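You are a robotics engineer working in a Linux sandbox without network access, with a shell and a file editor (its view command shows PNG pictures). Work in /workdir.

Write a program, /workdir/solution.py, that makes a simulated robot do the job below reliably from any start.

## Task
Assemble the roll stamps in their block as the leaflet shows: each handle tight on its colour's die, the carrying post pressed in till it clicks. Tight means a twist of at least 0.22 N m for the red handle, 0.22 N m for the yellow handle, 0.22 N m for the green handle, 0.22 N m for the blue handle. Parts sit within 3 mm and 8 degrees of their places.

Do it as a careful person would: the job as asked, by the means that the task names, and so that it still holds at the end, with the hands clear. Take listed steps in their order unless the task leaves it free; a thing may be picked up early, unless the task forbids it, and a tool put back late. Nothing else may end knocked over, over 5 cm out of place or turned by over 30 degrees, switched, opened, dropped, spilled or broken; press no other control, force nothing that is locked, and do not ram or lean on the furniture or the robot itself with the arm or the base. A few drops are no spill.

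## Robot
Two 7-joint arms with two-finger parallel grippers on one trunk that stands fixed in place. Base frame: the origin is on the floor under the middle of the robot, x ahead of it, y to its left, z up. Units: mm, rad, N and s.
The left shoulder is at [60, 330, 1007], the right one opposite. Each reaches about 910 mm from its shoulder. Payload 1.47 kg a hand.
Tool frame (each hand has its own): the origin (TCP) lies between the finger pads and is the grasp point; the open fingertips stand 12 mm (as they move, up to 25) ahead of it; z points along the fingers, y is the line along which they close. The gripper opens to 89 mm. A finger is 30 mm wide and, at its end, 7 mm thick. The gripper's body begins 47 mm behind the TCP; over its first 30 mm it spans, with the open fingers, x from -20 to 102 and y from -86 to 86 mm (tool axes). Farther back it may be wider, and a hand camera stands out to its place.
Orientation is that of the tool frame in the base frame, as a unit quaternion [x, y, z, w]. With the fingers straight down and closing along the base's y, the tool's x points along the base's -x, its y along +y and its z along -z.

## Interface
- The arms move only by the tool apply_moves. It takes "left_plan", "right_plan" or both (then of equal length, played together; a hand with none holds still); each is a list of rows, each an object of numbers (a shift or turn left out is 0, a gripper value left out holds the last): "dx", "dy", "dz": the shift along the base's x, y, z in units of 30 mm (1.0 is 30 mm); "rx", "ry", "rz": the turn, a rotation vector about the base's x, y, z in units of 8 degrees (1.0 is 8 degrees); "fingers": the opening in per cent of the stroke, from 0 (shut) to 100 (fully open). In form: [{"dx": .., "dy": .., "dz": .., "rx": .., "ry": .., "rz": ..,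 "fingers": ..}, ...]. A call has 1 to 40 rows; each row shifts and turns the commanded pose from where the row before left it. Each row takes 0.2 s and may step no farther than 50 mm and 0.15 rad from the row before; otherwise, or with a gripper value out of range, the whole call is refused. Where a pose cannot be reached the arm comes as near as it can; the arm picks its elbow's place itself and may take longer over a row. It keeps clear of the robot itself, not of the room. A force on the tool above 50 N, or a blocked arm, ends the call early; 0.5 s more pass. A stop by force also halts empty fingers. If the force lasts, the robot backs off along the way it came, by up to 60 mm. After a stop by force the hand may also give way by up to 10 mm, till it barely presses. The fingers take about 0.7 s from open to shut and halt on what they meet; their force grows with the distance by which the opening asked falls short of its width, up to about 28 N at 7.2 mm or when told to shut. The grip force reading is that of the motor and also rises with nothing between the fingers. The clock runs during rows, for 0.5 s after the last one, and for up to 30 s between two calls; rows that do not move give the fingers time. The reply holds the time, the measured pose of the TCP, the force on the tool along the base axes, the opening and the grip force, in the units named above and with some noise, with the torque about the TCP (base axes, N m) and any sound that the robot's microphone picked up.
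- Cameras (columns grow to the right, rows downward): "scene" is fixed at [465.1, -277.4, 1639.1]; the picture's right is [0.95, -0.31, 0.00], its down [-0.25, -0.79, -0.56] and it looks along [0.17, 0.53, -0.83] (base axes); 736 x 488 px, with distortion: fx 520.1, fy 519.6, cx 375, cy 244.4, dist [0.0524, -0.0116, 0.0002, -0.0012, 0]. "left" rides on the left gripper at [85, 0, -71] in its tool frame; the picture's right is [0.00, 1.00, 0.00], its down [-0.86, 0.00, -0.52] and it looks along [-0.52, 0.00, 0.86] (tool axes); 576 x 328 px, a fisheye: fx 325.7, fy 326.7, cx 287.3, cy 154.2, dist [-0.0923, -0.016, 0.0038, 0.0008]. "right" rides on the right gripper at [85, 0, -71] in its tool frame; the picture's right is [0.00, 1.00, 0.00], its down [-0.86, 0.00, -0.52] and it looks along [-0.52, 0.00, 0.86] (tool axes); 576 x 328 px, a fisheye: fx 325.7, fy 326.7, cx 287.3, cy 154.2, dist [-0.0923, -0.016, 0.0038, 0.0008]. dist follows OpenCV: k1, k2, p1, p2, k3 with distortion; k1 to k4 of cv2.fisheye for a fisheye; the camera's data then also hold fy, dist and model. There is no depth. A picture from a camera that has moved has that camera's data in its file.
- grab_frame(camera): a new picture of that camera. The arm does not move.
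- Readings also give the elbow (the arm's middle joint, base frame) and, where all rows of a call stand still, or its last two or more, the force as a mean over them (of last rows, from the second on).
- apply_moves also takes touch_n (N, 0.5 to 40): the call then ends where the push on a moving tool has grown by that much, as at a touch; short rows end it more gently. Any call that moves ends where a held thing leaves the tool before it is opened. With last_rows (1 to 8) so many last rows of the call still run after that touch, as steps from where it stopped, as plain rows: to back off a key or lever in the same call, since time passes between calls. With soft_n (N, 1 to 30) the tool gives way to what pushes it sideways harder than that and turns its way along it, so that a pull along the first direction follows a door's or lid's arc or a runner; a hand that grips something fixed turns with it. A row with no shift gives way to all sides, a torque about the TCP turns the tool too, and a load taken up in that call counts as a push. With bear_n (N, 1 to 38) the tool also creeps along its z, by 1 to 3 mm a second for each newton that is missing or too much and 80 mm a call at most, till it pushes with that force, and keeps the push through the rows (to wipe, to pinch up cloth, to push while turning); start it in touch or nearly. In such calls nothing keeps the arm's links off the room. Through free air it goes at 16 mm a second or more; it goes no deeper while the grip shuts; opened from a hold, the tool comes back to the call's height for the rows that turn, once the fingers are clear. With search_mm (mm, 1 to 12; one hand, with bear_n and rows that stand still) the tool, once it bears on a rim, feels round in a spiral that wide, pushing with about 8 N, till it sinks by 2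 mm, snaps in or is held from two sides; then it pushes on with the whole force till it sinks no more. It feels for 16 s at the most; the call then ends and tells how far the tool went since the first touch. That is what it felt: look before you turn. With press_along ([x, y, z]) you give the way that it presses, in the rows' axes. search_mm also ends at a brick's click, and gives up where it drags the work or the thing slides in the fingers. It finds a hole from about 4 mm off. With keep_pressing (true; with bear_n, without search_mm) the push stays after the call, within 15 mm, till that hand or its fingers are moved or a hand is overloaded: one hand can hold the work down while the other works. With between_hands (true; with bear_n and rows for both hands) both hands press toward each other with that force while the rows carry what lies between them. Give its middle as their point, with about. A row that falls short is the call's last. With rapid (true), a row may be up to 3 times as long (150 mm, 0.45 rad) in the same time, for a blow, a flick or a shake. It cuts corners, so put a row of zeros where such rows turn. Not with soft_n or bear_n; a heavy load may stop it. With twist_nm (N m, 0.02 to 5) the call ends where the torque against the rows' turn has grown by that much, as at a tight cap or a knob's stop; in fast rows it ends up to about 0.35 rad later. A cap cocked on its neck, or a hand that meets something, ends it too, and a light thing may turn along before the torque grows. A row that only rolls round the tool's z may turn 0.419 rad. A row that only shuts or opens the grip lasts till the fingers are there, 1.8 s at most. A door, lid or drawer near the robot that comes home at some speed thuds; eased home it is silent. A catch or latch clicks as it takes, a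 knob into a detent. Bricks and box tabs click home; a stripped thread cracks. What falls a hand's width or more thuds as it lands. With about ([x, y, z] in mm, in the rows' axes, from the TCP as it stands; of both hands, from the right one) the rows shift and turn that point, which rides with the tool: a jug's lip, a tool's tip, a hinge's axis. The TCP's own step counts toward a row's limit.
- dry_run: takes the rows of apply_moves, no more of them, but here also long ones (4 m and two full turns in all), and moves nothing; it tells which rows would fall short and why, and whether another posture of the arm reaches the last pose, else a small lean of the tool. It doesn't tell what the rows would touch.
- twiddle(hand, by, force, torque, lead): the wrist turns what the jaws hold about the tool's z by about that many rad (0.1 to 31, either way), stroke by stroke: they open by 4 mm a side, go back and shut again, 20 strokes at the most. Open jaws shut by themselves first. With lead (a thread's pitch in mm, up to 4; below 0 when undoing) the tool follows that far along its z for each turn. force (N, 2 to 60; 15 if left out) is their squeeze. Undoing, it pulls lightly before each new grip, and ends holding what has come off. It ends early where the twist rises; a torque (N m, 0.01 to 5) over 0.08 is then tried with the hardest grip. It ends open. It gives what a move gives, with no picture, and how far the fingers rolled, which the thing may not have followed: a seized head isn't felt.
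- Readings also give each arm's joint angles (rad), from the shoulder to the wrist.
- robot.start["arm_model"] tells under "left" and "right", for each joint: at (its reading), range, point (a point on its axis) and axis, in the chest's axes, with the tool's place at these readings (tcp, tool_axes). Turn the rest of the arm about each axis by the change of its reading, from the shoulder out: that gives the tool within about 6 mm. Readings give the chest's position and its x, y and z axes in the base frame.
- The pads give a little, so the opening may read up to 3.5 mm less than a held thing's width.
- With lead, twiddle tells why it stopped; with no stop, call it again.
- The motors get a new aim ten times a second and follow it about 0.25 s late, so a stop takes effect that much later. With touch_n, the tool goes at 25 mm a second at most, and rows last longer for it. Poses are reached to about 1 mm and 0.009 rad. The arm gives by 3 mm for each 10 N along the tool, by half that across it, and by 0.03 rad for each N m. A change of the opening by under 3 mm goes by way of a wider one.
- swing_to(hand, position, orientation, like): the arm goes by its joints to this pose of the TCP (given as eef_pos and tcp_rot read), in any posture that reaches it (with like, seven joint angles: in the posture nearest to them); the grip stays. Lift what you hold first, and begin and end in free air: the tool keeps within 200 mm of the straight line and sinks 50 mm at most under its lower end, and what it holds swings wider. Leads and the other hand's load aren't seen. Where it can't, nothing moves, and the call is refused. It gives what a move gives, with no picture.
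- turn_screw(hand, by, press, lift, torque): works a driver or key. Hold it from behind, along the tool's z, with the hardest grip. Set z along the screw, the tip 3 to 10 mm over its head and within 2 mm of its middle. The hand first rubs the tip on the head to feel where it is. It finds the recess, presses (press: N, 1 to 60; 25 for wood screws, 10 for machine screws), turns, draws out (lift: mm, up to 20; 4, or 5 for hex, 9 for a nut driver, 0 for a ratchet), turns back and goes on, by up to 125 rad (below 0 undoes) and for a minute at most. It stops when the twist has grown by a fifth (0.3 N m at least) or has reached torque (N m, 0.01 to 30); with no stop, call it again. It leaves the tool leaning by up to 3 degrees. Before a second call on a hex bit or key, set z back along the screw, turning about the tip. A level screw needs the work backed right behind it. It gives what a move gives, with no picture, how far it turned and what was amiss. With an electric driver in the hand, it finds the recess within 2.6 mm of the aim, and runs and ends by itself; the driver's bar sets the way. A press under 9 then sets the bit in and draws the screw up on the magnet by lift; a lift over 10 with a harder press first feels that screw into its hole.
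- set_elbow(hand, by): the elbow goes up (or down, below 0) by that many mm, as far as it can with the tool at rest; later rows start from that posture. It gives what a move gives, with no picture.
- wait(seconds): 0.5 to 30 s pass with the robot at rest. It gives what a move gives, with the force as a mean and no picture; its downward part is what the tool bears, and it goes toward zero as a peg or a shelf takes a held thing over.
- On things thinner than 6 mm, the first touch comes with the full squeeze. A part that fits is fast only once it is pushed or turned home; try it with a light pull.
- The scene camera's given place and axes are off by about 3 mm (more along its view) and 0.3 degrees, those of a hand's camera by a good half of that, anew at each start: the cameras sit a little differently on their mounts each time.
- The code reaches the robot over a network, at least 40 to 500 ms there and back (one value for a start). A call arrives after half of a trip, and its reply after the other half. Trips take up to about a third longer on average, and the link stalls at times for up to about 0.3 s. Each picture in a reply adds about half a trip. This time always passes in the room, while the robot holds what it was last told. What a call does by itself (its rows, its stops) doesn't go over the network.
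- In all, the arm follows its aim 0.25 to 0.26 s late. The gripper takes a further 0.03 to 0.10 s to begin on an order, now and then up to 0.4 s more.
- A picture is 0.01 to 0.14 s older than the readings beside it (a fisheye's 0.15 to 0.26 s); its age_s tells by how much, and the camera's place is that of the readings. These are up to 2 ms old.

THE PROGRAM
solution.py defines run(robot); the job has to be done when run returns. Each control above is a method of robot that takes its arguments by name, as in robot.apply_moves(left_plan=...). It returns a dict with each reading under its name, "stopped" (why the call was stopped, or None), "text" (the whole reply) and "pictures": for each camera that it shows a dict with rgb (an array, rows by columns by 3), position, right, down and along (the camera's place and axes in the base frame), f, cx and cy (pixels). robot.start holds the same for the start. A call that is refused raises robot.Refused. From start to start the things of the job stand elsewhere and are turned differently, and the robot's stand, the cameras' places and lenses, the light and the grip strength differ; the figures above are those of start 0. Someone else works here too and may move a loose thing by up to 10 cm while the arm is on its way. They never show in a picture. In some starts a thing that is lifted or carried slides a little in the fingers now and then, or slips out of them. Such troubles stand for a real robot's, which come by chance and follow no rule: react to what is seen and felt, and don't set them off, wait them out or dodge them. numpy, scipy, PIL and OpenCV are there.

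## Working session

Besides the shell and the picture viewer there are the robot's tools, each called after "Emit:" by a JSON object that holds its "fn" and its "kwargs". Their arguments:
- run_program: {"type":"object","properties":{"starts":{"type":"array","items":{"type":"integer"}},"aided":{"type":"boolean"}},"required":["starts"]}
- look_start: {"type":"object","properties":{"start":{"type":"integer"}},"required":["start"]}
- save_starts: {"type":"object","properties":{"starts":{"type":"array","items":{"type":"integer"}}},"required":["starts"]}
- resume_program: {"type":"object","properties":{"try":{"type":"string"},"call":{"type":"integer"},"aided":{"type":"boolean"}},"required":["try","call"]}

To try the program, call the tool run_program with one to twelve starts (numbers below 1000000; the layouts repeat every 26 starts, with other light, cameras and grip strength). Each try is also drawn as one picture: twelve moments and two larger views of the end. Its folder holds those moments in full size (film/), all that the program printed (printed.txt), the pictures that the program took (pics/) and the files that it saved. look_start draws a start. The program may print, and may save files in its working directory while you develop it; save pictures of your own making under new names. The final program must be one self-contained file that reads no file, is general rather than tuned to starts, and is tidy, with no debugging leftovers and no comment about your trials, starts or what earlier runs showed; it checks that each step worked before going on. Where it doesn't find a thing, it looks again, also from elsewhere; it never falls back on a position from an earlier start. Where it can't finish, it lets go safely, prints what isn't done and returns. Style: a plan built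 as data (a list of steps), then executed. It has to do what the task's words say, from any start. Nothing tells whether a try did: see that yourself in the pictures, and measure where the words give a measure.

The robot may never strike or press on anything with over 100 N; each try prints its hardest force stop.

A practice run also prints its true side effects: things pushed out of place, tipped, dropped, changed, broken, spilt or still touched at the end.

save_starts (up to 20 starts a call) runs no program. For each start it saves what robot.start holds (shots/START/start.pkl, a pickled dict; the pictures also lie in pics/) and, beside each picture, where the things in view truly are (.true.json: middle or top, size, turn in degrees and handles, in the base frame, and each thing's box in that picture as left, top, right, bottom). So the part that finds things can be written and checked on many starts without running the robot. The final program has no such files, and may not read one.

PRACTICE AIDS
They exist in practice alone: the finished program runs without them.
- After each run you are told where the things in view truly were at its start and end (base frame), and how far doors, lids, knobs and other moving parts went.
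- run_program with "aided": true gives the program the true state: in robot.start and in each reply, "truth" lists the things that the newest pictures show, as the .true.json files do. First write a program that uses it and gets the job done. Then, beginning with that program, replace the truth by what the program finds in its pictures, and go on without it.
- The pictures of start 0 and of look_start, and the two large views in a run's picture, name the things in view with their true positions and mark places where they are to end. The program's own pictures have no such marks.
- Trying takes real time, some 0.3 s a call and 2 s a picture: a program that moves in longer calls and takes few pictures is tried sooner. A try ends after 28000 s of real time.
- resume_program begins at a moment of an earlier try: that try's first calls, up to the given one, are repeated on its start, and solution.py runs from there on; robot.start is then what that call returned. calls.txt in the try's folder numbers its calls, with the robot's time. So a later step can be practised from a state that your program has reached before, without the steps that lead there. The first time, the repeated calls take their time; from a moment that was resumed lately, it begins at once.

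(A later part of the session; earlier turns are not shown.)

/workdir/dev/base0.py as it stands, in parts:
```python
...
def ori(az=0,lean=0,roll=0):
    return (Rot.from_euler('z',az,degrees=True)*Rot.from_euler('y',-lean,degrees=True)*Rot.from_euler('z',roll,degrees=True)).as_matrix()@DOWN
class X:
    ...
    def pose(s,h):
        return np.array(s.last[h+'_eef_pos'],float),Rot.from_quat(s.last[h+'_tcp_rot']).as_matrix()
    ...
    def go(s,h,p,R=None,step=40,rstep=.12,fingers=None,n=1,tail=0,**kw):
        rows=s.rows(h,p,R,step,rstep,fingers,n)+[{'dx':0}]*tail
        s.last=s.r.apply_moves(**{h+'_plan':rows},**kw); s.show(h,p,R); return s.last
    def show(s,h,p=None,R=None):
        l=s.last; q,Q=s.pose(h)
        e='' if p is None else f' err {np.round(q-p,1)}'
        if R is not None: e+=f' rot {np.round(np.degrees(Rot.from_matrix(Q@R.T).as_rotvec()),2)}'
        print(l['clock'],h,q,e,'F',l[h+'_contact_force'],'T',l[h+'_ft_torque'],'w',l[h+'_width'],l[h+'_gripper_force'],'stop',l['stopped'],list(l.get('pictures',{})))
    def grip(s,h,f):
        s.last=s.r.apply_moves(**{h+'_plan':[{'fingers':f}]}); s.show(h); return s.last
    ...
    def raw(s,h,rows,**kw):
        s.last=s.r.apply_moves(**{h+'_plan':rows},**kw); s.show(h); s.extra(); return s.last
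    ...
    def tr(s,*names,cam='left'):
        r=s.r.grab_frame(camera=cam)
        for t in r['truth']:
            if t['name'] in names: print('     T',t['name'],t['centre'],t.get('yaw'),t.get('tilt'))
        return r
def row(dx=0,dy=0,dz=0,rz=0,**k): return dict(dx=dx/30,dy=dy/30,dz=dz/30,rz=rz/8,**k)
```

```bash
cd /workdir; grep -v "joints allow\|T ferrule\|| stopped" runs/006_start0/printed.txt | cut -c1-170 | head -36; cat runs/006_start0/calls.txt | sed -n '58,100p' | tr '\n' ';'; ls runs/006_start0/pics | grep png | tr '\n' ' '
```

```text
71.0 left [565.4  22.5 841.4]  err [-0.6 -1.5  1.4] rot [-0.34 -0.34  0.34] F [-0.2, -0.1, -0.1] T [-0.01, -0.03, -0.01] w 53.6 0.0 stop None []
     T yellow handle [566.0, 24.0, 770.0] -5.0 0
73.3 left [564.4  26.  794.7]  err [-1.6  2.  -0.3] rot [ 0.46  0.11 -0.11] F [0.1, 0.2, -1.1] T [0.03, 0.04, 0.04] w 53.6 0.0 stop None []
74.4 left [566.2  24.6 795. ]  err [0.2 0.6 0. ] rot [ 0.    0.34 -0.11] F [0.1, -0.4, 0.8] T [-0.01, 0.02, 0.0] w 53.6 0.0 stop None []
75.5 left [567.   24.7 795.8]  F [0.5, -0.1, 2.6] T [-0.02, -0.03, 0.02] w 33.5 27.7 stop None []
     T yellow handle [567.0, 24.0, 770.0] -6.0 0
77.3 left [564.7  24.3 879.8]  err [-1.3  0.3 -0.2] rot [-0.23  0.    0.34] F [0.0, 0.4, -0.8] T [0.05, 0.0, 0.01] w 33.5 27.7 stop None []
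80.0 left [564.7  23.9 879.6]  F [0.0, 0.0, -0.9] T [-0.01, -0.02, -0.03] w 33.5 28.2 stop None []
82.8 left [728.5 250.3 882. ]  err [ 2.5 -1.   2. ] rot [ 0.34 -0.23 -0.11] F [-0.8, -0.5, -0.8] T [-0.01, 0.03, -0.01] w 33.5 27.4 stop None []
84.7 left [726.4 251.6 864.5]  err [ 0.4  0.3 -0.5] rot [-0.23  0.   -0.11] F [-0.7, 0.2, -0.2] T [-0.02, -0.04, 0.01] w 33.5 27.8 stop None []
85.8 left [725.8 251.3 865.1]  err [-0.2  0.   0.1] rot [-0.23  0.   -0.11] F [-0.2, -0.4, -0.5] T [-0.01, -0.03, 0.01] w 33.5 27.5 stop None []
     T yellow cross die [726.0, 251.0, 781.0] -86.0 0
     T yellow handle [726.0, 251.0, 839.0] -6.0 0
88.3 left [724.4 251.4 855. ]  F [0.2, -0.2, -0.2] T [-0.01, 0.0, 0.0] w 33.5 28.3 stop stopped in row 8 (left hand): the force on the tool changed by as much as was aske
     T yellow handle [725.0, 251.0, 829.0] -6.0 0
90.2 left [724.1 251.1 855.2]  F [1.9, -0.9, 5.6] T [0.02, 0.02, -0.04] w 33.5 28.1 stop None []
     T yellow handle [725.0, 251.0, 829.0] -6.0 1
92.0 left [724.4 251.2 855.1]  F [1.7, -1.0, 4.5] T [0.03, -0.03, -0.02] w 33.5 28.4 stop None []
     | left hand out of reach, approached as far as the arm can: row 4 (row 4: joint 7 at its end (1 is at the shoulder); short by 0.0 mm and 0.035 rad)
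     T yellow handle [725.0, 251.0, 829.0] -35.0 1
93.2 left [724.3 251.2 855.1]  F [1.2, -0.1, 5.4] T [0.0, -0.02, 0.01] w 33.5 28.2 stop None []
     | left hand out of reach, approached as far as the arm can: row 1 (row 1: joint 7 at its end (1 is at the shoulder); short by 0.0 mm and 0.14 rad)
     T yellow handle [725.0, 251.0, 829.0] -35.0 1
94.4 left [724.4 251.2 855.1]  F [1.2, -0.4, 5.8] T [0.02, -0.03, -0.06] w 33.5 28.0 stop None []
     | left hand out of reach, approached as far as the arm can: row 1 (row 1: joint 7 at its end (1 is at the shoulder); short by 0.0 mm and 0.14 rad)
     T yellow handle [725.0, 251.0, 829.0] -35.0 0
95.6 left [724.4 251.2 855. ]  F [1.4, -0.4, 5.1] T [0.01, -0.05, 0.0] w 33.5 27.8 stop None []
     | left hand out of reach, approached as far as the arm can: row 1 (row 1: joint 7 at its end (1 is at the shoulder); short by 0.0 mm and 0.14 rad)
     T yellow handle [725.0, 251.0, 829.0] -35.0 0
96.8 left [724.4 251.3 855. ]  F [1.7, -0.6, 4.3] T [0.02, -0.02, -0.03] w 33.5 27.9 stop None []
     | left hand out of reach, approached as far as the arm can: row 1 (row 1: joint 7 at its end (1 is at the shoulder); short by 0.0 mm and 0.14 rad)
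     T yellow handle [725.0, 251.0, 829.0] -35.0 0
98.0 left [724.4 251.3 855. ]  F [2.0, 0.4, 5.9] T [0.03, -0.01, -0.01] w 33.5 28.0 stop None []
     | left hand out of reach, approached as far as the arm can: row 1 (row 1: joint 7 at its end (1 is at the shoulder); short by 0.0 mm and 0.14 rad)
     T yellow handle [725.0, 251.0, 829.0] -35.0 0
135.7 left [725.8 250.5 852.9]  F [0.3, -0.5, -0.5] T [-0.01, 0.03, -0.03] w 48.6 0.0 stop None []
58 68.8 s grab_frame;59 70.1 s wait;60 71.0 s apply_moves;61 71.2 s grab_frame;62 73.3 s apply_moves;63 74.4 s apply_moves;64 75.5 s apply_moves;65 75.7 s grab_frame;66 77.3 s apply_moves;67 80.0 s wait;68 82.8 s apply_moves;69 84.7 s apply_moves;70 85.8 s apply_moves;71 86.0 s grab_frame;72 88.3 s apply_moves;73 88.5 s grab_frame;74 90.2 s apply_moves;75 90.4 s grab_frame;76 92.0 s apply_moves;77 92.2 s grab_frame;78 93.2 s apply_moves;79 93.4 s grab_frame;80 94.4 s apply_moves;81 94.5 s grab_frame;82 95.6 s apply_moves;83 95.8 s grab_frame;84 96.8 s apply_moves;85 97.0 s grab_frame;86 98.0 s apply_moves;87 98.2 s grab_frame;88 135.7 s twiddle;89 135.9 s grab_frame;90 165.5 s twiddle;91 165.7 s grab_frame;92 196.3 s twiddle;93 196.5 s grab_frame;94 225.3 s twiddle;95 225.5 s grab_frame;96 237.7 s twiddle;97 237.9 s grab_frame;98 249.7 s twiddle;99 249.9 s grab_frame;071_left.png 074_left.png 079_left.png 087_left.png 089_left.png 091_left.png 094_left.png 096_left.png 098_left.png 100_left.png 102_left.png 105_left.png 108_left.png 111_left.png 114_left.png 117_left.png 120_left.png 122_left.png 
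```

```bash
cd /workdir; cat > dev/e4.py <<'E'
def run(robot):
    x=X(robot); h='left'
    x.extra=lambda: [print('     |',l[:100]) for l in x.last['text'].split('\n') if not l.startswith(('left_','right_','chest','clock','left joints','stopped'))]
    x.last=robot.wait(seconds=.5)
    pk=np.array([726,251.0,0.])
    up=lambda p,z: np.array([p[0],p[1],z],float)
    x.grip(h,58)
    L=20
    x.go(h,up(pk,848),ori(0,L))
    done=False
    for k in range(16):
        x.go(h,up(pk,848),ori(85,L),rstep=.149,tail=1)
        x.grip(h,0)
        x.raw(h,[row(rz=-8,dz=-.028)]*12,twist_nm=.1); 
        st=x.last['stopped']
        if k%4==0 or st: x.tr('yellow handle')
        if st: break
        x.grip(h,58)
    for k in range(14):
        x.raw(h,[row(rz=-1.5)]*2+[row()]*6); x.tr('yellow handle','yellow cross die')
E
cat dev/base0.py dev/e4.py > solution.py
```

```text
(no output)
```

Emit:
{"fn": "resume_program", "kwargs": {"try": "006_start0", "call": 77, "aided": true}}

```text
start 0: the program ran to its end; ended at 266 s after 95 calls; force stops 0; side effects: stamp cross handle is still touched; picture: runs/007_start0/film.png
truly, at the start (base frame, mm): marble stamp block middle [730.0, 198.0, 756.0], turned -86.0 degrees; red kaiser die middle [682.0, 438.0, 761.0], turned -73.0 degrees; ferrule middle [589.0, 288.0, 745.0], turned -16.0 degrees; yellow cross die middle [591.0, 545.0, 761.0], turned -72.0 degrees; ferrule middle [641.0, 254.0, 745.0], turned -21.0 degrees; green star die middle [835.0, 549.0, 761.0], turned -42.0 degrees; ferrule middle [644.0, 32.0, 745.0], turned 12.0 degrees; blue flower die middle [571.0, 356.0, 761.0], turned -61.0 degrees; ferrule middle [603.0, 169.0, 745.0], turned 8.0 degrees; red handle middle [801.0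, -64.0, 770.0], turned -15.0 degrees; yellow handle middle [566.0, 24.0, 770.0], turned -5.0 degrees; green handle middle [645.0, -17.0, 770.0], turned 0.0 degrees; blue handle middle [536.0, -51.0, 770.0], turned -6.0 degrees; carrying post middle [892.0, 15.0, 808.0], turned -93.0 degrees; starter tin middle [629.0, -300.0, 749.0], turned -84.0 degrees; sea salt box middle [729.0, -300.0, 749.0], turned -94.0 degrees
truly, at the end (base frame, mm): marble stamp block middle [730.0, 198.0, 756.0], turned -86.0 degrees; red kaiser die middle [682.0, 438.0, 761.0], turned -73.0 degrees; ferrule middle [589.0, 288.0, 745.0], turned -16.0 degrees; yellow cross die middle [726.0, 251.0, 782.0], turned -87.0 degrees; ferrule middle [641.0, 254.0, 745.0], turned -21.0 degrees; green star die middle [835.0, 549.0, 761.0], turned -42.0 degrees; ferrule middle [644.0, 32.0, 745.0], turned 12.0 degrees; blue flower die middle [571.0, 356.0, 761.0], turned -61.0 degrees; ferrule middle [725.0, 251.0, 789.0], turned 8.0 degrees; red handle middle [801.0, -64.0, 770.0], turned -15.0 degrees; yellow handle middle [726.0, 251.0, 824.0], turned -29.0 degrees; green handle middle [645.0, -17.0, 770.0], turned 0.0 degrees; blue handle middle [536.0, -51.0, 770.0], turned -6.0 degrees; carrying post middle [892.0, 15.0, 808.0], turned -93.0 degrees; leaflet middle [989.0, 280.0, 873.0], turned -88.0 degrees; small stand middle [892.0, 15.0, 753.0], turned -93.0 degrees
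2.0] -87.0 1
     T yellow handle [725.0, 251.0, 824.0] -15.0 1
237.1 left [725.7 250.8 848.3]  F [0.5, 0.4, 0.0] T [0.02, 0.0, 0.18] w 33.5 28.3 stop None []
     T yellow cross die [726.0, 251.0, 782.0] -87.0 1
     T yellow handle [725.0, 251.0, 824.0] -18.0 1
239.7 left [725.6 250.5 848.2]  F [0.7, 1.4, 0.5] T [0.14, -0.03, 0.29] w 33.5 28.2 stop None []
     T yellow cross die [726.0, 251.0, 782.0] -87.0 1
     T yellow handle [725.0, 251.0, 824.0] -21.0 1
242.3 left [725.7 250.4 848.2]  F [-0.3, -0.3, -0.6] T [-0.04, -0.02, 0.26] w 33.5 27.7 stop None []
     T yellow cross die [726.0, 251.0, 782.0] -87.0 0
     T yellow handle [725.0, 251.0, 824.0] -24.0 0
244.9 left [725.9 250.5 848.2]  F [-0.3, -0.2, -0.6] T [-0.04, 0.01, 0.35] w 33.5 28.2 stop None []
     T yellow cross die [726.0, 251.0, 782.0] -87.0 0
     T yellow handle [726.0, 251.0, 824.0] -26.0 0
247.5 left [725.5 250.7 848.2]  F [0.8, -1.6, 0.5] T [-0.06, -0.06, 0.28] w 33.5 28.3 stop None []
     T yellow cross die [726.0, 251.0, 782.0] -87.0 1
     T yellow handle [725.0, 251.0, 824.0] -26.0 1
250.1 left [725.7 250.8 848.2]  F [-0.3, -0.1, 0.6] T [-0.02, 0.0, 0.3] w 33.5 27.5 stop None []
     T yellow cross die [726.0, 251.0, 782.0] -87.0 1
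     T yellow handle [725.0, 251.0, 824.0] -27.0 1
252.7 left [725.8 250.9 848.2]  F [0.6, 0.2, -0.4] T [-0.03, 0.0, 0.24] w 33.5 28.5 stop None []
     T yellow cross die [726.0, 251.0, 782.0] -87.0 1
     T yellow handle [726.0, 251.0, 824.0] -27.0 1
255.3 left [725.4 250.9 848.2]  F [0.6, -0.2, 0.8] T [0.03, -0.01, 0.29] w 33.2 27.7 stop None []
     T yellow cross die [726.0, 251.0, 782.0] -87.0 1
     T yellow handle [726.0, 251.0, 824.0] -28.0 1
257.9 left [725.3 250.6 848.1]  F [1.2, 1.3, 0.4] T [0.11, -0.02, 0.36] w 33.2 27.7 stop None []
     T yellow cross die [726.0, 251.0, 782.0] -87.0 0
     T yellow handle [726.0, 251.0, 824.0] -28.0 0
260.5 left [724.9 250.7 848.1]  F [0.9, -1.2, 0.0] T [-0.04, -0.02, 0.31] w 33.4 27.4 stop None []
     T yellow cross die [726.0, 251.0, 782.0] -87.0 0
     T yellow handle [726.0, 251.0, 824.0] -28.0 0
263.1 left [725.3 250.7 848.1]  F [1.0, -0.3, 0.3] T [-0.03, 0.0, 0.37] w 33.4 27.8 stop None []
     T yellow cross die [726.0, 251.0, 782.0] -87.0 0
     T yellow handle [726.0, 251.0, 824.0] -29.0 0
265.7 left [725.7 250.7 848.1]  F [0.2, -0.9, 0.5] T [-0.06, -0.01, 0.29] w 33.4 27.7 stop None []
     T yellow cross die [726.0, 251.0, 782.0] -87.0 0
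     T yellow handle [726.0, 251.0, 824.0] -29.0 0
```

```bash
cd /workdir; D=$(ls -d runs/*_start0 | tail -1); grep -v " 0.[01] stop None" $D/printed.txt | sed 's/left //' | cut -c1-150 
```

```text
100.9 [726.1 251.2 848.1]  F [0.1, 0.3, 0.1] T [-0.01, -0.01, -0.03] w 33.4 28.0 stop None []
104.1 [726.3 250.4 847.8]  F [-0.9, -2.1, -0.3] T [-0.22, 0.08, 0.03] w 33.4 28.0 stop None []
     T yellow handle [726.0, 251.0, 829.0] -131.0 0
110.1 [726.3 250.3 848.5]  F [-0.7, 0.5, 1.1] T [-0.01, -0.02, -0.05] w 33.9 27.7 stop None []
113.2 [725.8 250.4 848.2]  F [-0.9, 0.4, -0.2] T [-0.07, 0.02, -0.01] w 33.9 28.4 stop None []
119.2 [725.9 251.6 847.9]  F [0.8, -0.2, 0.4] T [-0.01, -0.03, 0.03] w 32.8 27.9 stop None []
122.3 [726.4 251.5 847.8]  F [0.8, -2.7, 0.4] T [-0.14, -0.01, 0.01] w 32.8 28.4 stop None []
128.4 [725.2 250.8 847.5]  F [1.0, 0.4, 0.6] T [-0.01, 0.0, -0.01] w 33.2 28.4 stop None []
131.5 [725.6 251.5 847.4]  F [-0.4, -0.3, 0.2] T [-0.02, -0.03, 0.01] w 33.2 28.1 stop None []
137.9 [725.3 251.1 847.4]  F [0.0, -0.5, 0.9] T [-0.01, -0.01, -0.04] w 33.6 27.8 stop None []
141.0 [725.2 251.3 847.4]  F [0.3, -0.7, 0.1] T [-0.05, 0.01, 0.03] w 33.6 28.0 stop None []
     T yellow handle [725.0, 251.0, 828.0] -155.0 1
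147.2 [726.3 251.1 848.7]  F [-0.2, -0.2, 0.4] T [-0.03, -0.01, 0.0] w 33.3 27.6 stop None []
150.3 [726.4 250.5 848.4]  F [-0.1, -1.0, -0.2] T [-0.06, 0.0, 0.0] w 33.3 27.9 stop None []
156.0 [726.3 250.6 849.2]  F [-1.6, 0.0, 0.3] T [0.02, 0.0, -0.02] w 33.1 27.6 stop None []
159.1 [726.6 251.  848.8]  F [0.4, -1.2, -0.4] T [-0.09, -0.02, 0.04] w 33.1 27.9 stop None []
164.6 [725.3 250.7 847.7]  F [0.4, -0.3, 0.5] T [0.0, 0.01, -0.02] w 33.6 27.6 stop None []
167.7 [725.6 250.9 847.4]  F [-0.7, -0.5, -0.5] T [0.09, -0.04, 0.04] w 33.6 27.3 stop None []
173.7 [724.7 251.9 847.8]  F [0.1, 0.0, 0.1] T [-0.01, 0.08, -0.02] w 33.2 27.9 stop None []
176.8 [725.9 250.9 847.6]  F [-0.6, 1.0, 0.7] T [0.18, 0.06, 0.01] w 33.2 27.8 stop None []
     T yellow handle [725.0, 251.0, 826.0] -178.0 1
178.2 [725.7 250.1 847.4]  F [0.3, 0.1, 0.5] T [0.02, 0.03, 0.01] w 51.7 0.2 stop None []
182.6 [725.5 252.2 849.5]  F [0.1, 0.4, 0.4] T [0.0, 0.0, -0.01] w 33.2 28.8 stop None []
185.7 [725.7 251.1 849.5]  F [1.0, -0.3, 2.1] T [0.06, -0.03, 0.01] w 33.2 27.7 stop None []
191.2 [726.5 251.3 847.5]  F [-0.1, 0.4, 0.1] T [-0.03, 0.01, 0.0] w 33.5 27.9 stop None []
194.3 [726.5 250.6 847.6]  F [0.6, -1.4, 0.1] T [-0.05, 0.01, 0.02] w 33.5 28.0 stop None []
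199.9 [724.8 250.8 847.8]  F [-0.3, -1.5, 1.4] T [-0.05, 0.01, 0.0] w 33.7 28.0 stop None []
203.0 [725.7 251.8 847.6]  F [0.5, 0.7, 0.3] T [0.09, 0.0, 0.01] w 33.7 27.8 stop None []
208.7 [724.7 250.2 848.1]  F [0.6, -0.3, -0.5] T [-0.02, 0.0, 0.01] w 33.4 27.9 stop None []
211.8 [725.1 250.3 847.7]  F [0.6, 1.4, -0.4] T [0.18, -0.03, -0.01] w 33.4 27.9 stop None []
     T yellow handle [725.0, 250.0, 825.0] 159.0 0
217.8 [725.4 251.1 847.6]  F [-0.2, -1.2, 0.4] T [-0.07, 0.03, 0.03] w 33.6 28.2 stop None []
220.9 [725.7 250.9 847.6]  F [0.9, 0.6, 0.1] T [0.07, -0.02, -0.03] w 33.6 28.3 stop None []
226.6 [725.4 250.8 848.4]  F [0.4, 0.1, 0.5] T [0.01, 0.04, 0.01] w 33.5 27.9 stop None []
229.3 [725.3 250.8 848.5]  F [1.1, 0.4, 0.5] T [-0.01, -0.01, -0.18] w 33.5 28.3 stop stopped in row 11 (left hand): the torque grew by the amount ask
     T yellow handle [725.0, 251.0, 824.0] -10.0 1
231.9 [725.4 250.9 848.3]  F [1.1, -1.1, -0.3] T [-0.05, 0.03, 0.03] w 33.5 27.8 stop None []
     T yellow cross die [726.0, 251.0, 782.0] -87.0 1
     T yellow handle [725.0, 251.0, 824.0] -12.0 1
234.5 [725.6 250.8 848.3]  F [0.2, -0.5, -0.1] T [-0.03, 0.06, 0.18] w 33.5 27.6 stop None []
     T yellow cross die [726.0, 251.0, 782.0] -87.0 1
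     T yellow handle [725.0, 251.0, 824.0] -15.0 1
237.1 [725.7 250.8 848.3]  F [0.5, 0.4, 0.0] T [0.02, 0.0, 0.18] w 33.5 28.3 stop None []
     T yellow cross die [726.0, 251.0, 782.0] -87.0 1
     T yellow handle [725.0, 251.0, 824.0] -18.0 1
239.7 [725.6 250.5 848.2]  F [0.7, 1.4, 0.5] T [0.14, -0.03, 0.29] w 33.5 28.2 stop None []
     T yellow cross die [726.0, 251.0, 782.0] -87.0 1
     T yellow handle [725.0, 251.0, 824.0] -21.0 1
242.3 [725.7 250.4 848.2]  F [-0.3, -0.3, -0.6] T [-0.04, -0.02, 0.26] w 33.5 27.7 stop None []
     T yellow cross die [726.0, 251.0, 782.0] -87.0 0
     T yellow handle [725.0, 251.0, 824.0] -24.0 0
244.9 [725.9 250.5 848.2]  F [-0.3, -0.2, -0.6] T [-0.04, 0.01, 0.35] w 33.5 28.2 stop None []
     T yellow cross die [726.0, 251.0, 782.0] -87.0 0
     T yellow handle [726.0, 251.0, 824.0] -26.0 0
247.5 [725.5 250.7 848.2]  F [0.8, -1.6, 0.5] T [-0.06, -0.06, 0.28] w 33.5 28.3 stop None []
     T yellow cross die [726.0, 251.0, 782.0] -87.0 1
     T yellow handle [725.0, 251.0, 824.0] -26.0 1
250.1 [725.7 250.8 848.2]  F [-0.3, -0.1, 0.6] T [-0.02, 0.0, 0.3] w 33.5 27.5 stop None []
     T yellow cross die [726.0, 251.0, 782.0] -87.0 1
     T yellow handle [725.0, 251.0, 824.0] -27.0 1
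252.7 [725.8 250.9 848.2]  F [0.6, 0.2, -0.4] T [-0.03, 0.0, 0.24] w 33.5 28.5 stop None []
     T yellow cross die [726.0, 251.0, 782.0] -87.0 1
     T yellow handle [726.0, 251.0, 824.0] -27.0 1
255.3 [725.4 250.9 848.2]  F [0.6, -0.2, 0.8] T [0.03, -0.01, 0.29] w 33.2 27.7 stop None []
     T yellow cross die [726.0, 251.0, 782.0] -87.0 1
     T yellow handle [726.0, 251.0, 824.0] -28.0 1
257.9 [725.3 250.6 848.1]  F [1.2, 1.3, 0.4] T [0.11, -0.02, 0.36] w 33.2 27.7 stop None []
     T yellow cross die [726.0, 251.0, 782.0] -87.0 0
     T yellow handle [726.0, 251.0, 824.0] -28.0 0
260.5 [724.9 250.7 848.1]  F [0.9, -1.2, 0.0] T [-0.04, -0.02, 0.31] w 33.4 27.4 stop None []
     T yellow cross die [726.0, 251.0, 782.0] -87.0 0
     T yellow handle [726.0, 251.0, 824.0] -28.0 0
263.1 [725.3 250.7 848.1]  F [1.0, -0.3, 0.3] T [-0.03, 0.0, 0.37] w 33.4 27.8 stop None []
     T yellow cross die [726.0, 251.0, 782.0] -87.0 0
     T yellow handle [726.0, 251.0, 824.0] -29.0 0
265.7 [725.7 250.7 848.1]  F [0.2, -0.9, 0.5] T [-0.06, -0.01, 0.29] w 33.4 27.7 stop None []
     T yellow cross die [726.0, 251.0, 782.0] -87.0 0
     T yellow handle [726.0, 251.0, 824.0] -29.0 0
```

```bash
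cd /workdir
cat > dev/e5.py <<'E'
def run(robot):
    x=X(robot); x.show=lambda *a:None
    up=lambda p,z: np.array([p[0],p[1],z],float)
    SH={'left':np.array([60,330]),'right':np.array([60,-330])}
    known=[dict(t) for t in robot.start['truth']]
    log=[]
    def look(h,tag):
        r=robot.grab_frame(camera=h)
        log.append((tag,r['truth'],r['pictures'],{k:v for k,v in x.last.items() if k not in('truth','pictures','text')}))
        for t in r['truth']:
            c=[k for k in known if k['name']==t['name']]
            if not c: known.append(dict(t)); continue
            k=min(c,key=lambda k:np.linalg.norm(np.subtract(k['centre'],t['centre'])))
            if np.linalg.norm(np.subtract(k['centre'],t['centre']))>6 and k is not x.held and 'tilt' in t:
                print(x.last['clock'],tag,'MOVED',t['name'],k['centre'],t['centre'],'tilt',t['tilt'])
            if k is not x.held: k.update(t)
        return r['truth']
    x.held=None
    for h,s in (('left',1),('right',-1)):
        x.go(h,(480,s*330,1020),ori(0,0,s*90)); x.go(h,(520,s*330,1000),ori(0,0,s*180))
    for h,ps in (('left',[(640,480),(820,470),(820,230),(620,230)]),('right',[(620,-20),(800,-40),(760,-230)])):
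        for p in ps:
            x.go(h,up(p,940),ori(0,30,180),tail=1); look(h,'survey')
        x.go(h,(480,330 if h=='left' else -330,1000),ori(0,0,180))
    r=robot.grab_frame(camera='scene'); log.append(('scene',r['truth'],r['pictures'],{}))
    print('leaflet',[(k['centre'],k['yaw']) for k in known if k['name']=='leaflet'])
    gf=[]
    for kind,z,op in (('die',778,80),('ferrule',768,48),('handle',800,58)):
        for k in [k for k in known if k['name'].endswith(kind)]:
            h='right' if kind=='handle' else 'left'
            if np.linalg.norm(np.array(k['centre'][:2])-SH[h])>705: continue
            step={'red':36,'yel':90,'gre':60,'blu':45}.get(k['name'][:3],90) if kind=='die' else 1
            ok=False
            for a in range(3):
                c0=list(k['centre'])
                yaw=(k['yaw']+90+(18 if step==36 else 0)+step/2)%step-step/2
                R=ori(yaw,0,180)
                x.go(h,up(x.pose(h)[0],880)); x.go(h,up(c0,880),R,fingers=op,tail=1); look(h,'high '+k['name'])
                if c0!=k['centre']: continue
                x.go(h,up(c0,z+45),R,tail=1); look(h,'low '+k['name'])
                if c0==k['centre']: ok=True; break
                if np.linalg.norm(np.array(k['centre'][:2])-SH[h])>705: break
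            if not ok or k['tilt']>10: continue
            x.go(h,up(c0,z),R,touch_n=5)
            if x.last['stopped']: print('touch at',k['name'],x.pose(h)[0]); x.go(h,up(c0,880),R); continue
            x.grip(h,0); gf.append(x.last[h+'_gripper_force']); x.held=k
            def rel(tag):
                T=look(h,tag+' '+k['name']); p=x.pose(h)[0]
                t=min([t for t in T if t['name']==k['name']] or [None],key=lambda t:0 if t is None else np.linalg.norm(t['centre']-p))
                return (None,None) if t is None else (np.round(t['centre']-p),t)
            r0,_=rel('grip'); w0=x.last[h+'_width']
            lost=False
            for p in (up(c0,z+70),up((650,200 if h=='left' else -50),z+75),up(c0,z+70)):
                x.go(h,p,R); 
                r1,t=rel('carry')
                if r1 is None or r0 is None or np.abs(r1-r0).max()>1.5 or x.last['stopped']:
                    print(x.last['clock'],'SLID',k['name'],r0,r1,t and (t['centre'],t['tilt'],t['yaw']),'w',w0,x.last[h+'_width'],x.last['stopped'],[l for l in x.last['text'].split('\n') if 'sound' in l or 'heard' in l]); r0=r1
                if x.last[h+'_width']<w0-8 or x.last['stopped']: lost=True; break
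            if not lost:
                x.go(h,up(c0,z+14),R); x.go(h,up(c0,z-2),R,touch_n=3)
            x.grip(h,op); x.held=None; x.go(h,up(x.pose(h)[0],880),R); look(h,'after')
        x.go(h,(480,330 if h=='left' else -330,1000),ori(0,0,180))
    print('grip',np.round(np.mean(gf),1))
    pickle.dump(log,open('log.pkl','wb'))
E
cat dev/base0.py dev/e5.py > solution.py
```

```text
(no output)
```

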